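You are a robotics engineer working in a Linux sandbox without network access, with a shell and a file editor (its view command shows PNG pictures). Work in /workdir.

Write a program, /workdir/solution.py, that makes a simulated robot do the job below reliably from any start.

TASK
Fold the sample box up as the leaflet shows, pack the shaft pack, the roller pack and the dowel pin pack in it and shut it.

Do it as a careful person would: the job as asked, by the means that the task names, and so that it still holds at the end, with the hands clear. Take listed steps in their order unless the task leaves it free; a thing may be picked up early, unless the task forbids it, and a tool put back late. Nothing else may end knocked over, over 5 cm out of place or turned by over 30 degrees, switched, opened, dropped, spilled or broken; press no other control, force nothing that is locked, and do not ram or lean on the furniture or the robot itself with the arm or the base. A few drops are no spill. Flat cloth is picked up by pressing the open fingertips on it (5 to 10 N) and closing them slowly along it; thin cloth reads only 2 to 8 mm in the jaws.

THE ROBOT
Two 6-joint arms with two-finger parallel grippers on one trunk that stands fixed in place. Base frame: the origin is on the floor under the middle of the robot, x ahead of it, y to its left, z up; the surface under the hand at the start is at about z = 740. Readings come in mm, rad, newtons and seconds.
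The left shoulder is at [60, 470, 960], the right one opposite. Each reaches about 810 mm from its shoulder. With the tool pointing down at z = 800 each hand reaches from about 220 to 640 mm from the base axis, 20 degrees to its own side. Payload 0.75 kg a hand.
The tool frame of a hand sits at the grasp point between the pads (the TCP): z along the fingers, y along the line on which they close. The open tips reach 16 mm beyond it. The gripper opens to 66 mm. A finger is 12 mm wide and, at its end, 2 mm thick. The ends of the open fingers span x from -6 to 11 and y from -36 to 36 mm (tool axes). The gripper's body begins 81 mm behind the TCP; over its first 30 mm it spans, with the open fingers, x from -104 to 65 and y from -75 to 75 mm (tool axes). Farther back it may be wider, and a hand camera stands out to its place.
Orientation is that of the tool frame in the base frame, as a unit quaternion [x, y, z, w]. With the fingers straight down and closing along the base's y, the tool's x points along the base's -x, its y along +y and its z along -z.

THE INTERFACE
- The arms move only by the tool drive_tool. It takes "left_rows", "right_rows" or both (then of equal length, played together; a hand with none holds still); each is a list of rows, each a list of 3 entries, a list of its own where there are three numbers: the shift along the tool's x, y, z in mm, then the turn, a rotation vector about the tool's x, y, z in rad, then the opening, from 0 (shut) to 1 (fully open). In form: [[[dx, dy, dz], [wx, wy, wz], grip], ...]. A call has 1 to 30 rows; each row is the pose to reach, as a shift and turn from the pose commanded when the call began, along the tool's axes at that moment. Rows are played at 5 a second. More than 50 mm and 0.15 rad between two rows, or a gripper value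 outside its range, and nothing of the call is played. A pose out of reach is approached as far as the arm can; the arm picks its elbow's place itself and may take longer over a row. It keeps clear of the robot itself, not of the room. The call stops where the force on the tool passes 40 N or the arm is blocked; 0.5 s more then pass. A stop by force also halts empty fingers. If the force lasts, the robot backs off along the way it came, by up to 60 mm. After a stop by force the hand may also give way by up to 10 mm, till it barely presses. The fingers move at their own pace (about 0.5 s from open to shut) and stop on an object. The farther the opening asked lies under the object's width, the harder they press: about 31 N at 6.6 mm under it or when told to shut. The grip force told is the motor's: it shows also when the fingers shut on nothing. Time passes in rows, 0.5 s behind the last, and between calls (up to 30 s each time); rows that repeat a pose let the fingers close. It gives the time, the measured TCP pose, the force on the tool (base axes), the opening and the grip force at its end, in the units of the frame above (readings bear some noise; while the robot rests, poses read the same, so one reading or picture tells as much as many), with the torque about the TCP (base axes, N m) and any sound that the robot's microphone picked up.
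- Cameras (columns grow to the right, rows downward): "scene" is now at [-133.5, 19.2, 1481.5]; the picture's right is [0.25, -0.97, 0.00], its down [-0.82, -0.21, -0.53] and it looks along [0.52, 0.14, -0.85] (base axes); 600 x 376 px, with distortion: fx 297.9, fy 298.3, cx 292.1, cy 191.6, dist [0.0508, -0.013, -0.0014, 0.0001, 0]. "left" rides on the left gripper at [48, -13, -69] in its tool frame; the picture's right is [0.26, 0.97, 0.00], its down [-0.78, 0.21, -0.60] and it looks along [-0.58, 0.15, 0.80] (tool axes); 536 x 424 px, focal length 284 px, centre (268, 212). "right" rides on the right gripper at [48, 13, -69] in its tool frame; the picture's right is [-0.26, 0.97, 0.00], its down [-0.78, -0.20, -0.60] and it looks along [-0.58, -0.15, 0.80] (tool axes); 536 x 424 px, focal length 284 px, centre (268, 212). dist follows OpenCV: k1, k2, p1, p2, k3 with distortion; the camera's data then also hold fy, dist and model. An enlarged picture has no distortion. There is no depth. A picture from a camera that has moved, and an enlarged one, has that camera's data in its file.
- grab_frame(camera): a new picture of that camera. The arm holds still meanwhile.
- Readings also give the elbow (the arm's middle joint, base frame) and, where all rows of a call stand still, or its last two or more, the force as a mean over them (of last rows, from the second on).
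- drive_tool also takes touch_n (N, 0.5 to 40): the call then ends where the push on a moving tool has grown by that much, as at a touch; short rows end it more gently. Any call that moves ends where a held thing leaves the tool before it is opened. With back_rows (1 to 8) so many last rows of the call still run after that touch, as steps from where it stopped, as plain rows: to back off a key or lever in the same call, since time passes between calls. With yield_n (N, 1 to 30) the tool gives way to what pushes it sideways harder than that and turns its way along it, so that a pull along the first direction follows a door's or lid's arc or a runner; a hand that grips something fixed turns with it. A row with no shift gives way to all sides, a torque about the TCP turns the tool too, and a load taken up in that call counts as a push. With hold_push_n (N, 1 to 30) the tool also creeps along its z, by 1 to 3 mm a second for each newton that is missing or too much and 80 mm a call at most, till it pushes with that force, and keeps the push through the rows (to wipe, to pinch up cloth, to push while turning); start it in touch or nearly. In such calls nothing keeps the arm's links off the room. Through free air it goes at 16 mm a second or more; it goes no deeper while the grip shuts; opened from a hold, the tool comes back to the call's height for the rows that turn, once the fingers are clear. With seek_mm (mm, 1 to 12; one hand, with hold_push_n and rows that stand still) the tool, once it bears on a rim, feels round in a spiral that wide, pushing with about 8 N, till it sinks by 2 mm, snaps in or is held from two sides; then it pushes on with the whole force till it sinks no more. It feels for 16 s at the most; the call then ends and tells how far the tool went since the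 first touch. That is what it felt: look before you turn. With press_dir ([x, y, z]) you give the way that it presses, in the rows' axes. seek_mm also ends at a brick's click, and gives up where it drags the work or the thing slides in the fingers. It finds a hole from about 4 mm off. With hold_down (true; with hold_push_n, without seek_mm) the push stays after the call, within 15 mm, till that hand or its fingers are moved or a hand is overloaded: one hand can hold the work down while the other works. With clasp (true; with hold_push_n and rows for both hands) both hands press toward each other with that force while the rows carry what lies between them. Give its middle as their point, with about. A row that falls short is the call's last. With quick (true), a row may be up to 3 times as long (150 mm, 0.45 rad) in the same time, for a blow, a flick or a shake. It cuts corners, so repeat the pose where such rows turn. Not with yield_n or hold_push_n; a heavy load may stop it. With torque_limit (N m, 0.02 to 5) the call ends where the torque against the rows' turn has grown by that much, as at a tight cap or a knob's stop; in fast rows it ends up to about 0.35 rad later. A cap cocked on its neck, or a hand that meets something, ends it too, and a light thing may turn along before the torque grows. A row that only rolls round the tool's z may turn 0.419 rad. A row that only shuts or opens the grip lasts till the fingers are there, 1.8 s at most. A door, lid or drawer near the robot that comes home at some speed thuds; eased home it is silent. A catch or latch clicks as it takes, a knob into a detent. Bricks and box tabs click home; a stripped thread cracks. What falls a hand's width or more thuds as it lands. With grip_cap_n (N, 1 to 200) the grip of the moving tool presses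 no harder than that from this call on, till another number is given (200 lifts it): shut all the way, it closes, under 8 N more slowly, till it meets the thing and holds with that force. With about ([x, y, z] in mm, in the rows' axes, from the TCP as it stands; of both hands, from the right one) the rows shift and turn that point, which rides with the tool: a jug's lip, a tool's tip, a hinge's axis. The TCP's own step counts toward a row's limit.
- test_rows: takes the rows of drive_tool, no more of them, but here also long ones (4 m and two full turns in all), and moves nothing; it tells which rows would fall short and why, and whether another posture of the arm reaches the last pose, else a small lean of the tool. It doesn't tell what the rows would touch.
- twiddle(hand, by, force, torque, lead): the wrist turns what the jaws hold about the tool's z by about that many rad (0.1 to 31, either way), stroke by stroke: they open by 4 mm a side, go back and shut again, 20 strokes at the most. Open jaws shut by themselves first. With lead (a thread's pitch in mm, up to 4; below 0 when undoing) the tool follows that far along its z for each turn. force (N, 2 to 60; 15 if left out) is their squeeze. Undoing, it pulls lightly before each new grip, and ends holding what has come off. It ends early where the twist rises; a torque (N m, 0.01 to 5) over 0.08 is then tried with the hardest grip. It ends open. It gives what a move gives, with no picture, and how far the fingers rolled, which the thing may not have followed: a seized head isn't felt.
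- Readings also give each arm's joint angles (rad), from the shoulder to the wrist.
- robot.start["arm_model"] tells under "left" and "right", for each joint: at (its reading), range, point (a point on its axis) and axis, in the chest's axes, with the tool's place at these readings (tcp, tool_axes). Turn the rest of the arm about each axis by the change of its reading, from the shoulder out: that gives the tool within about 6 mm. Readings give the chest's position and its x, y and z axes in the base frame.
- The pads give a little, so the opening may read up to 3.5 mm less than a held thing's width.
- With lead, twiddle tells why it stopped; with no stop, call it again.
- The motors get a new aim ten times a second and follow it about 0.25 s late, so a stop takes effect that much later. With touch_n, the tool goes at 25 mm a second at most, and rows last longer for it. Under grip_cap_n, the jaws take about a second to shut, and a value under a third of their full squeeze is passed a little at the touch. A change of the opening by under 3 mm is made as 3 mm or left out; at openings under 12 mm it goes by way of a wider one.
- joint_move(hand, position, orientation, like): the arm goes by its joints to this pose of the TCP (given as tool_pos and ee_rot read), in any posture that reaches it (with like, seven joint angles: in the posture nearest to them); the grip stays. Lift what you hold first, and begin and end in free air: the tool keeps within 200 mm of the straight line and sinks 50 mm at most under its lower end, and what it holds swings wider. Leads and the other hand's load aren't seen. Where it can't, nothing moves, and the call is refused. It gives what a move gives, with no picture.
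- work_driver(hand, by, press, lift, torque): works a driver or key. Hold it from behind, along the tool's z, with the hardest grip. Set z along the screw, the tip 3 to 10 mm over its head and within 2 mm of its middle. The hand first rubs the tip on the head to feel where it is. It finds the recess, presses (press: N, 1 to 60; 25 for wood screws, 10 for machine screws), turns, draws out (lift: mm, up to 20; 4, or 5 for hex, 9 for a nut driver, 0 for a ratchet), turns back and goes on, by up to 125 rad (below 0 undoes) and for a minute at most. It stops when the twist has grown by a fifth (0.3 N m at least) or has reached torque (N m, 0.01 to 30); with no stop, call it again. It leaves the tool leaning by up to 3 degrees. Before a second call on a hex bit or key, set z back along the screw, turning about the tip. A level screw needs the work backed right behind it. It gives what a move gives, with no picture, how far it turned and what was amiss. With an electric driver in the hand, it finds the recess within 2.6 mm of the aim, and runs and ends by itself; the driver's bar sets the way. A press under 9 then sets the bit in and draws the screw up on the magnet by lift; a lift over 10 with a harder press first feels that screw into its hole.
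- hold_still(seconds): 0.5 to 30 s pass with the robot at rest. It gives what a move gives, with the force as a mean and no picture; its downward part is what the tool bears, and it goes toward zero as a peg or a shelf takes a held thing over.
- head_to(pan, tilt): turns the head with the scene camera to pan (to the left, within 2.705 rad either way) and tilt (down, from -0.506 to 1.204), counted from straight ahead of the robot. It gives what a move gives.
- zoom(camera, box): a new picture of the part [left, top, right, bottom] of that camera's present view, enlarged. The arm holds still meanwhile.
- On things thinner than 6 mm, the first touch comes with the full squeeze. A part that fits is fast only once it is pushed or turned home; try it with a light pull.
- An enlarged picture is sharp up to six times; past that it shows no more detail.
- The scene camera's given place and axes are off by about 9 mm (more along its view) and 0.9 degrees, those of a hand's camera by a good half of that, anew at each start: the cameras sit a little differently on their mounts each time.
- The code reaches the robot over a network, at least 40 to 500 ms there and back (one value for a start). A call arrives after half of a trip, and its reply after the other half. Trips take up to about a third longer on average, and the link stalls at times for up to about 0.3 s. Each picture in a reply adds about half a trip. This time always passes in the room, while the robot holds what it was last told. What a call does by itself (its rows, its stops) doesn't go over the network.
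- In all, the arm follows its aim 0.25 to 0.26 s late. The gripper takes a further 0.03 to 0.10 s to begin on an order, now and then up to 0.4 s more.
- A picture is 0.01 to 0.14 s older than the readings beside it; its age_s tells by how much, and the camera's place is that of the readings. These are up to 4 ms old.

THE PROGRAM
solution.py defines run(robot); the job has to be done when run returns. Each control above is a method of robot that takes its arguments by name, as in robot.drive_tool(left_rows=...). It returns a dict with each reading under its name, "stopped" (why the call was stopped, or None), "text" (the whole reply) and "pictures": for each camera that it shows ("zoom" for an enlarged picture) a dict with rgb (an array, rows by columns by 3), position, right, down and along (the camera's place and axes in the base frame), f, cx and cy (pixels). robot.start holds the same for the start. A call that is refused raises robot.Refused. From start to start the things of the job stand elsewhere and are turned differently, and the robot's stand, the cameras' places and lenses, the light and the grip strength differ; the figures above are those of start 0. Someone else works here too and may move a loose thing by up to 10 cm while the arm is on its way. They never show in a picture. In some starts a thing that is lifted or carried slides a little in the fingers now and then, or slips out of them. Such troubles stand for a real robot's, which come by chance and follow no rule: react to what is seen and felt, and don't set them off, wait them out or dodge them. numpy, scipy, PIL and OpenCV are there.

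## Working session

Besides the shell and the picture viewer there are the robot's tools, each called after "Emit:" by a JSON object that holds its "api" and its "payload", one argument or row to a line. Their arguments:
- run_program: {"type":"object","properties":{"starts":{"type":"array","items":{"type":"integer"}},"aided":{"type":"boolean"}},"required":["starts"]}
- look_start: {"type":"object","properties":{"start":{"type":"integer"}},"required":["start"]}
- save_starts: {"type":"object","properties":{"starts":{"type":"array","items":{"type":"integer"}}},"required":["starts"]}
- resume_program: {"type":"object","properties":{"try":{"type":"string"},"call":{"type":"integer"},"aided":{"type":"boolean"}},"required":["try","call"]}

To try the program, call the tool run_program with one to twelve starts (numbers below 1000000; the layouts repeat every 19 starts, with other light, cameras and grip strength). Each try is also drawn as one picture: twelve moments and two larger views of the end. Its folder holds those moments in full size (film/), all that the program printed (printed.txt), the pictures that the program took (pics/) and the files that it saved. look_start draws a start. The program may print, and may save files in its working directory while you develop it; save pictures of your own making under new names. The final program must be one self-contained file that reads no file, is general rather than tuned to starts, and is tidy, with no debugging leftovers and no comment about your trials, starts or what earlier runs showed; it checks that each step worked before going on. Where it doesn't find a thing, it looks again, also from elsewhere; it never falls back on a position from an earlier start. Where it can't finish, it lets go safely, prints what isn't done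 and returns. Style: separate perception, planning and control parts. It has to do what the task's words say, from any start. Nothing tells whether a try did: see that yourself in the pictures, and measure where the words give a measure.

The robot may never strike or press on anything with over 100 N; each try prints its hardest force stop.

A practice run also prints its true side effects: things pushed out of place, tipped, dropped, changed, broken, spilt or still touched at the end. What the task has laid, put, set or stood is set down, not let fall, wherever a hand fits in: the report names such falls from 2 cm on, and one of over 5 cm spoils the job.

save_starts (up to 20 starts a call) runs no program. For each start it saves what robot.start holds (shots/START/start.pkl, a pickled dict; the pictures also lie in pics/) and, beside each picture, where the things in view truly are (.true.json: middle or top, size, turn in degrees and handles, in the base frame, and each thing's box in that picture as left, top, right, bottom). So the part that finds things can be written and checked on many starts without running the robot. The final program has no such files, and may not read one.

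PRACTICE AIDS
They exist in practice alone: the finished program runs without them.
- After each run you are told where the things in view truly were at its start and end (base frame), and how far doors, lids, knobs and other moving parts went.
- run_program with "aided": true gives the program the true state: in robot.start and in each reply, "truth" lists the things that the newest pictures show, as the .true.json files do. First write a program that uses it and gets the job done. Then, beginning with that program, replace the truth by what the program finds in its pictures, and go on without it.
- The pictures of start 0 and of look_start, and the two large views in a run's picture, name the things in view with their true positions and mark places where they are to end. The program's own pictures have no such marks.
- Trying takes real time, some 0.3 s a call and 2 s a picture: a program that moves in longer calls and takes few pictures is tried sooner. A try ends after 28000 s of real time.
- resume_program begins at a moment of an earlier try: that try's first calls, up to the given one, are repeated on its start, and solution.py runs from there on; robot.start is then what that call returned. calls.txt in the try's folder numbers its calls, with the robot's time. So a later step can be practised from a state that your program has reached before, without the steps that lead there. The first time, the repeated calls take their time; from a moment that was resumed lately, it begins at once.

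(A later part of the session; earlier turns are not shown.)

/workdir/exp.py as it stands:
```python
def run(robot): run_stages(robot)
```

```bash
cd /workdir && cat src/dev.py; cat dry.py | head -120
```

```text
import pickle, time, builtins, base64, zlib, traceback, sys, os
_f=open('log.txt','w')
def log(*a,**k): builtins.print(*a,**k,file=_f,flush=True)
np.set_printoptions(suppress=True,linewidth=200,precision=1)
TN={'left side':'sideL','right side':'sideR','left front ear':'earFL','right front ear':'earFR','left back ear':'earBL','right back ear':'earBR','front wall':'front','wall top':'top','inner wall':'inner','back wall':'back','lid':'lid','lid flap':'flap','left lid wing':'wingL','right lid wing':'wingR'}
class Spy:
    def __init__(s,robot): s.r=robot; s.n=0; s.start=robot.start; s.Refused=robot.Refused; s.truth={}; s.fresh={}; s.t=0; s.note(robot.start)
    def note(s,r):
        s.t=r.get('clock',s.t)
        if r.get('pictures'):
            s.pic=r['pictures']
            if r.get('truth'): s.fresh={t['name'].replace('sample box ',''):t for t in r['truth']}; s.truth.update(s.fresh)
    def __getattr__(s,name):
        def f(**kw):
            try: r=getattr(s.r,name)(**kw)
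            except Exception as e: log('   REFUSED',s.n,name,e); raise
            finally: s.n+=1
            s.note(r)
            ex=[(k,v) for k,v in r.items() if not k.startswith(('left_','right_','text','truth','chest','head','pictures','stopped','clock','left joints','right joints','stops so far','taken'))]
            if r.get('stopped'): ex.append(r['stopped'])
            if ex and name not in('zoom','test_rows'): log('   EXTRA',s.n,ex)
            return r
        return f
    def angles(s): return {TN[k]:v['now'] for k,v in s.fresh.items() if k in TN and 'now' in v}
    def tell(s):
        b=s.fresh.get('sample box',{})
        return f"{b.get('centre')} {b.get('yaw')} {b.get('tilt')} "+' '.join(f"{k}={v:.0f}" for k,v in s.angles().items() if abs(v)>0.5)
def felt(C,h):
    a=C.arms[h]; qc=joints_near(h,a.command,a.q)
    if qc is None: return np.zeros(3)
    tau=(qc+lag(a.q,a.way)-a.q)*STIFFNESS; w=1/np.array([0.12,1.5,1.0,0.4,0.4,0.1])
    return np.linalg.lstsq(levers(h,a.q,a.step.at)*w[:,None],tau*w,rcond=None)[0]
def caller():
    f=sys._getframe(2)
    while f.f_code.co_name in('go','settle','g','play','travel','approach','wedge','press','rise','look','see_box','inspect'): f=f.f_back
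    return f'{f.f_code.co_name}:{f.f_lineno}'
def show(C,tag,*hands):
    for h in hands or HANDS:
        a=C.arms[h];T=C.tool(h);Bi=inv(C.world.box());R=Bi[:3,:3]
        log(f"   .{C.robot.n} {tag} {h[0]} tip={apply(Bi@T,[0,0,TIP])} d={R@C.miss(h)} f={R@felt(C,h)} w={a.width} F={np.linalg.norm(a.force):.0f} g={C.reply.get(h+'_grasp_force')}")
def draw_fit(cam,T,angles,name=None,up=1):
    im=cv2.resize(cam.rgb,None,fx=up,fy=up,interpolation=cv2.INTER_CUBIC).copy()
    fr=fold(angles); idx,flat,px,*_=visible_rim(cam,T,fr)
    if len(idx):
        for p in px: cv2.circle(im,tuple(np.round((p+0.5)*up-0.5).astype(int).tolist()),1,(0,255,0),-1)
    cs,_=cv2.findContours(cv2.resize(cam.blocked,None,fx=up,fy=up),cv2.RETR_LIST,cv2.CHAIN_APPROX_SIMPLE); cv2.drawContours(im,cs,-1,(255,0,0),1)
    if name: cv2.imwrite(name,im[:,:,::-1])
    return im
def world_state(W): return dict(vars(W),x=W.x.copy(),P=W.P.copy(),packs={n:dict(vars(p)) for n,p in W.packs.items()})
def set_world(W,st): vars(W).update(st); W.x=W.x.copy(); W.P=W.P.copy(); W.packs={n:Pack(**p) for n,p in st['packs'].items()}
def cam_state(cam): return {k:v for k,v in vars(cam).items() if k not in('smooth','brown')}
def cam_from(st):
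    cam=Camera.__new__(Camera); vars(cam).update(st); cam.smooth=without_cast(cv2.GaussianBlur(cam.rgb.astype(np.float32),(0,0),0.7)); cam.brown=cam.smooth[...,0]-cam.smooth[...,2]; return cam
def wrap(cls,name):
    def deco(new):
        old=getattr(cls,name)
        def g(self,*a,**k): return new(old,self,*a,**k)
        setattr(cls,name,g)
    return deco
def instrument(spy):
    os.makedirs('d',exist_ok=True)
    @wrap(Control,'play')
    def g(old,C,paths,*a,**k):
        tag=caller()
        try: return old(C,paths,*a,**k)
        finally: show(C,tag,*paths)
    @wrap(Eyes,'picture')
    def g(old,E,*a,**k):
        cam=old(E,*a,**k); E.last=cam
        pickle.dump(dict(cam=cam_state(cam),world=world_state(E.world),truth=spy.fresh),open(f'd/{spy.n:04d}.pkl','wb'))
        return cam
    @wrap(World,'see_box')
    def g(old,W,cam):
        fit=old(W,cam); t=spy.angles(); b=spy.fresh.get('sample box')
        draw_fit(cam,inv(W.box())@W.camera(cam),W.angles(),f'd/fit{spy.n:04d}.jpg')
        err=f"err={np.r_[W.x[:2]-b['centre'][:2],yaw_of(W.box())-b['yaw']]}" if b else ''
        log(f"  #{spy.n} t={spy.t:.0f} {caller()} {cam.hand or 'scene'}",'NOFIT' if fit is None else f"s={fit['score']:.2f} n={fit['count']:.0f} z={fit['surprise']:.0f}",np.r_[W.x[:2],yaw_of(W.box())],err,
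            ' '.join(f"{k}={v:.0f}"+(f"~{W.sigma(k):.0f}" if W.sigma(k)>1.5 else '')+(f"/{t[k]:.0f}" if k in t and abs(t[k]-v)>2 else '') for k,v in W.angles().items() if abs(v)>1 or abs(t.get(k,0))>1))
        return fit
    @wrap(Eyes,'see_box')
    def g(old,E,*a,**k):
        r=old(E,*a,**k); W=E.world
        if MEND:
            bad={k:(v,2) for k,v in spy.angles().items() if abs(v-W.angle(k)-(W.angle('base') if k=='back' else 0))>12 and not(k=='back' and W.angle('base')>1)}
            if bad: log('  MENDED',bad); W.expect(**bad)
        return r
    @wrap(World,'guess_ear')
    def g(old,W,cam,ear):
        old(W,cam,ear); log(f'  guess {ear} {W.angle(ear)} /',spy.angles().get(ear))
    @wrap(World,'guess_shape')
    def g(old,W,cam,shapes):
        a=W.angles(); old(W,cam,shapes)
        if a!=W.angles(): log('  RESHAPED',{k:(round(a[k]),round(v)) for k,v in W.angles().items() if v!=a[k]})
    @wrap(Eyes,'still_there')
    def g(old,E,name):
        r=old(E,name)
        if not r: log('  NOT THERE',name)
        return r
    @wrap(Eyes,'note_pack')
    def g(old,E,cam,name):
        p=old(E,cam,name); t=spy.fresh.get(name)
        log(f"  #{spy.n} {name} {cam.hand or 'scene'}",p and f"{np.r_[p.pose[:3,3],yaw_of(p.pose)]} m={p.match:.2f} seen={p.seen:.2f} h={p.size[2]}",
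            (f"err={np.r_[p.pose[:2,3]-t['centre'][:2],(yaw_of(p.pose)-t['yaw']+90)%180-90]} z={t['centre'][2]}" if p else f"TRUE {t['centre']}") if t else '')
        return p
    @wrap(Eyes,'see_room')
    def g(old,E):
        old(E); log('  room',E.world.leaflet if E.world.leaflet is None else E.world.leaflet.ravel(),E.world.table_end)
    @wrap(Room,'stand')
    def g(old,R,stages):
        T,st=old(R,stages); log('  stand',np.r_[T[:2,3],yaw_of(T)],st,round(R.ease(T,st))); return T,st
    for name in ('drag','carry','lift_edge','push_over','fold_ear','curl_front','fold_knee','roll_front','seat_front','press_down','raise_back','take_pack','lower_pack','withdraw','swing_lid','tuck_flap','leave_lid','hold','shove'):
        def make(name):
            @wrap(Hands,name)
            def g(old,H,*a,**k):
                log(f'> {name}',*[np.r_[x[:3,3],bearing(-x[:,0]),np.degrees(np.arccos(np.clip(-x[2,2] if x[2,2]<0.9 else 1,-1,1)))] if isinstance(x,np.ndarray) else x for x in a],f'#{spy.n} t={spy.t:.0f}')
                r=old(H,*a,**k)
                if name in PEEK: spy.grab_frame(camera='scene'); log('  peek',spy.tell())
                if r is not None: log('  ->',r)
                return r
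        make(name)
PEEK=()
MEND=False
print=log
def checkpoint(J,name):
    C=J.control
    st=dict(n=C.robot.n,name=name,world=world_state(J.world),arms={h:dict(vars(a),step=vars(a.step)) for h,a in C.arms.items()},clicks=C.clicks,held=J.hands.held,
            job={k:v for k,v in vars(J).items() if k not in('robot','world','control','room','eyes','hands')},scene=J.eyes.scene and dict(cam_state(J.eyes.scene),rgb=np.zeros((1,1,3),np.uint8),blocked=None))
    pickle.dump(st,open(f'ck_{name}.pkl','wb')); log(f'== checkpoint {name} call {C.robot.n} t={C.robot.t}')
def restore(J,blob):
    st=pickle.loads(zlib.decompress(base64.b64decode(blob))); C=J.control
    set_world(J.world,st['world']); C.robot.n=st['n']; vars(J).update(st['job']); C.clicks=st['clicks']; J.hands.held=st['held']; J.eyes.scene=cam_from(st['scene'])
    for h,d in st['arms'].items(): vars(C.arms[h]).update(dict(d,step=Step(**d['step'])))
    return st['name']
def run_stages(robot,last=None):
    spy=Spy(robot); instrument(spy); J=Job(spy); done=restore(J,RESUME) if RESUME else None
    try:
        for f in J.steps().values():
            if done:
                if f.__name__==done: done=None
                continue
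            J.attempt(f) if hasattr(J,'attempt') else f()
            checkpoint(J,f.__name__)
            if f.__name__==last: break
    except Exception:
        log(traceback.format_exc()); show(J.control,'fail')
    log('END',spy.t,spy.tell())
"""dry run of solution.py: ideal arms, reports joint margins and clearances per call. usage: dry.py start [v]"""
import sys,os,pickle,json,glob,time
import numpy as np
from scipy.spatial import cKDTree
S=int(sys.argv[1]); V=len(sys.argv)>2
os.makedirs(f'/tmp/dry{S}',exist_ok=True); src=open('/workdir/solution.py').read(); os.chdir(f'/tmp/dry{S}')
G={};exec(compile(src,'solution.py','exec'),G);globals().update({k:v for k,v in G.items() if k not in('print','__name__')})
start=pickle.load(open(f'/workdir/shots/{S}/start.pkl','rb'))
TR={t['name']:t for t in json.load(open(f'/workdir/shots/{S}/pics/000_scene.true.json'))['things']}
ROOMS={0:(652,400,724,-4,-348),1:(672,454,624,44,-340),2:(604,512,568,100,-440),3:(652,392,536,-4,-432),4:(616,488,596,80,-288),5:(485,493,536,76,-384),6:(670,350,744,-56,-464),7:(746,270,764,-144,-492),8:(748,568,648,164,-316),9:(604,464,696,60,-372),10:(592,432,572,8,-552),11:(655,396,680,-20,-400),12:(700,400,700,-20,-448),13:(528,532,572,115,-372),14:(700,400,700,-20,-452),15:(700,400,700,-20,-436),16:(656,556,552,156,-356),17:(615,350,720,-56,-432),18:(524,436,648,42,-308)}
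BODY=np.vstack([surface(b,8) for b in HAND_BODY])
def fingers(w): return np.vstack([surface(finger_corners(s,w)[4*k:4*k+8][[4,0,6,2,5,1,7,3]][[0,1,4,5,2,3,6,7]],6) for s in(1,-1) for k in range(3)])
_F={}
def fing(w):
    w=round(w)
    if w not in _F: _F[w]=fingers(w)
    return _F[w]
def links(h,q):
    p=forward(h,q)[1];t=np.linspace(0,1,15)[:,None]
    return np.vstack([p[1]+(p[2]-p[1])*t,p[2]+(p[3]-p[2])*t])
def card_dist(W,pts):
    out={};fr=fold(W.angles())
    for n,p in PANELS.items():
        q=apply(inv(W.box()@fr[n]),pts);a=(q[:,:2]@p.normals.T-p.offsets).max(1);b=np.abs(q[:,2]-1.5)-1.5
        out[n]=np.where((a<0)&(b<0),np.maximum(a,b),np.hypot(np.maximum(a,0),np.maximum(b,0))).min()
    return out
def where():
    f=sys._getframe(2)
    while f.f_code.co_name in('go','settle','g','play','jump','travel','rise','check','approach'): f=f.f_back
    return f'{f.f_code.co_name}:{f.f_lineno}'
SEEN=set();CUR=[None]
def check(C,states,tag,extra={}):
    rep=dict(extra);W=C.world
    def low(k,v,lim):
        if v<lim: rep[k]=min(rep.get(k,1e9),round(v))
    for st in states:
        P={}
        for h in HANDS:
            a=C.arms[h];q,w=st.get(h,(a.q,a.width));T=forward(h,q)[0];P[h]=(apply(T,BODY),apply(T,fing(w)),links(h,q))
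            if h in st:
                both=np.vstack(P[h][:2])
                low('margin',100*min((q-LIMITS[:,0]).min(),(LIMITS[:,1]-q).min(),q[2]-CRANK-0.15),2);low('pitch',np.degrees(abs(q[4])),8)
                low('table',P[h][0][:,2].min()-TABLE,10);low('trunk',np.maximum(both[:,0]-142,both[:,2]-920).min(),5);low('leaf',J.room.off_leaflet(both),8)
                if W.x[1]!=0 and both[:,2].min()<TABLE+260:
                    for n,d in card_dist(W,P[h][0]).items(): low('body-'+n,d,6)
                    if 'jump' in tag:
                        for n,d in card_dist(W,P[h][1]).items(): low('fing-'+n,d,12)
                for n,p in W.packs.items():
                    if n!=CUR[0] or 'jump' in tag: low(n,p.distance(both).min(),3)
        A,B=[np.vstack(P[h][:2]) for h in HANDS]
        if np.linalg.norm(A.mean(0)-B.mean(0))<520: low('hands',cKDTree(A).query(B)[0].min(),15);low('arms',min(cKDTree(P['left'][2]).query(B)[0].min(),cKDTree(P['right'][2]).query(A)[0].min())-45,5)
    if where().startswith(('swing_lid','tuck_flap')): rep={k:v for k,v in rep.items() if not k.startswith('body')}
    if rep: print('  !',where(),tag,rep)
def body_gap(T):
    p=apply(T,BODY); p=p[p[:,2]<880]
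    return p[:,0].min()-178 if len(p) else 99
class R:
    Refused=KeyError
    def __init__(s): s.start=start
    def __getattr__(s,n): return lambda **k: dict(start,stopped=None,pictures={})
CLK=[0]
def setarm(C,h,q,w):
    a=C.arms[h];a.q=q.copy();a.read=forward(h,q)[0];a.width=w
def play(C,paths,step=30.0,spin=0.11,hold=0,trimmed=False,**o):
    rows=C.rows(paths,step,spin,hold,trimmed);n=len(next(iter(rows.values())));CLK[0]+=n*0.2+0.9
    def width(r): return max(r['step'].width,C.world.packs[CUR[0]].size[1]) if CUR[0] else r['step'].width
    check(C,[{h:(rows[h][i]['wanted'],width(rows[h][i])) for h in rows} for i in sorted({*range(0,n,2),n-1})],'go '+'+'.join(rows))
    for h in rows:
        m=min(min((q-LIMITS[:,0]).min(),(LIMITS[:,1]-q).min()) for q in [r['driven'] for r in rows[h]])
        b=min(body_gap(r['command']) for r in rows[h])
        if m<0.015 or b<3: print('  !',where(),'DRIVEN',h,round(m*100),'body',round(b))
    for h in rows: vars(C.arms[h]).update(rows[h][-1]);setarm(C,h,rows[h][-1]['wanted'],width(rows[h][-1]))
def jump(C,h,T):
    a=C.arms[h];q=C.readings_for(h,T);CLK[0]+=3
    check(C,[{h:(a.q+(q-a.q)*t,a.width)} for t in np.linspace(0,1,9)],'jump '+h,{'swing':round(np.degrees(abs(q-a.q).max()))} if abs(q-a.q).max()>2.8 else {})
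    a.command,a.wanted,a.driven=forward(h,q)[0],q,q;a.step=Step(T,force=np.zeros(3)).after(a.step);setarm(C,h,q,a.width)
Control.play,Control.jump=play,jump
Control.take=(lambda old: lambda s,r: old(s,r) if not hasattr(s,'reply') else None)(Control.take)
def find_box(E,*a):
    if E.world.x[1]==0: b=TR['sample box'];E.world.place(on_table(*b['centre'][:2],b['yaw']),1,1)
    return True
def see_box(E,name,**d):
    W=E.world;CLK[0]+=0.6;W.expect(**{k:(19 if v==10 and k!='front' else v,1) for k,v in W.angles().items() if W.sigma(k)>1});return True
def see_room(E): r=ROOMS[S];E.world.leaflet=np.array(r[:4],float).reshape(2,2);E.world.table_end=r[4]
def see_packs(E,names):
    for n in names: E.world.packs[n]=Pack(on_table(*np.add(TR[n]['centre'][:2],eval(os.environ.get('OFF','0,0'))),TR[n]['yaw']),PACKS[n])
    return []
Eyes.find_box,Eyes.see_box,Eyes.see_room,Eyes.see_packs=find_box,see_box,see_room,see_packs
Eyes.picture=Eyes.box_picture=lambda *a,**k:None;Eyes.note_pack=lambda E,c,n,*a,**k:E.world.packs[n]
def pz(T): return np.round([*T[:2,3],yaw_of(T)]).astype(int).tolist()
@wrap(Hands,'seat_front')
def g(old,H,n): old(H,n);SEAT[0]+=1;return SEAT[0]>int(os.environ.get('FAIL',0))
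SEAT=[0]
@wrap(Hands,'shove')
def g(old,H,*a): print('  shove',a[0],pz(a[1]),round(np.degrees(np.arccos(-a[1][2,2]))));old(H,*a)
@wrap(Job,'move_pack')
def g(old,J,name,goal,*a):
    CUR[0]=name;p=pz(J.world.packs[name].pose);old(J,name,goal,*a);CUR[0]=None
    if V or goal[2,3]==TABLE: print('  move',name[:3],p,'->',pz(goal),LAST[0])
LAST=[None]
@wrap(Room,'transfer')
def g(old,R,name,goal,l):
    r=old(R,name,goal,l)
    if r is None: return r
    T=inv(R.world.packs[name].pose)@r[0];LAST[0]=(np.round(np.degrees(np.arcsin([T[0,2],T[2,1],T[0,1]]))).astype(int).tolist(),int(r[3]),round(gap(r[0],r[1])[0]),can_lift('right',r[1]));return r
@wrap(Hands,'release_pack')
def g(old,H,*a):
    old(H,*a);CUR[0]=None
@wrap(Room,'stand')
def g(old,R,stages):
    t=time.time();T,st=old(R,stages);print('  stand',pz(T),st,round(R.ease(T,st)),f'{time.time()-t:.0f}s');return T,st
@wrap(Room,'drag_grips')
def g(old,R,a,b):
    r=old(R,a,b)
    if V or len(r)==1: print('  drag',pz(a),pz(b),list(r))
    return r
@wrap(Hands,'roll_front')
def g(old,H):
    old(H)
    if H.world.angle('front')<80: H.world.place(shift(-25,30,0)@H.world.box(),1,1)
```

```bash
cd /workdir && ./mk exp.py && time ./dr 11 13 2>&1 | cut -c1-200 | tail -60
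```

```text
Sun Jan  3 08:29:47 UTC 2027
start 11
  unsurveyed {'left': 0, 'right': 1}
  move rol [362, -108, 89] -> [367, -277, 0] ([0, 0, 0], 66, 0, np.True_)
  move dow [549, -201, 108] -> [544, -284, 0] ([0, 0, 0], 66, 30, np.True_)
  move sha [493, -35, 7] -> [490, -349, 0] ([16, 0, 0], 66, 60, np.True_)
  stand [409, 172, -5] ['sideR', 'sideL', 'back ears'] 16 3s
  stand [401, 5, 4] ['front ears', 'front'] 12 1s
  stand [365, -49, 4] ['packs', 'lid'] 16 1s
  ! tuck_flap:1945 jump right {'fing-flap': 12}
  sim s 970
start 13
  unsurveyed {'left': 0, 'right': 1}
  move rol [302, -178, -113] -> [307, -277, 0] ([0, 0, 0], 66, 0, np.True_)
  move dow [271, -68, -140] -> [400, -284, 0] ([0, 0, 0], 66, 0, np.True_)
  move sha [524, -1, 161] -> [538, -274, 0] ([-8, 20, 0], 48, 75, np.True_)
  stand [406, 5, 1] ['sideL', 'back ears', 'front ears', 'front'] 10 4s
  stand [367, -52, 1] ['packs', 'lid'] 16 1s
  sim s 947
real	0m31.829s
user	1m1.185s
sys	0m0.201s
```

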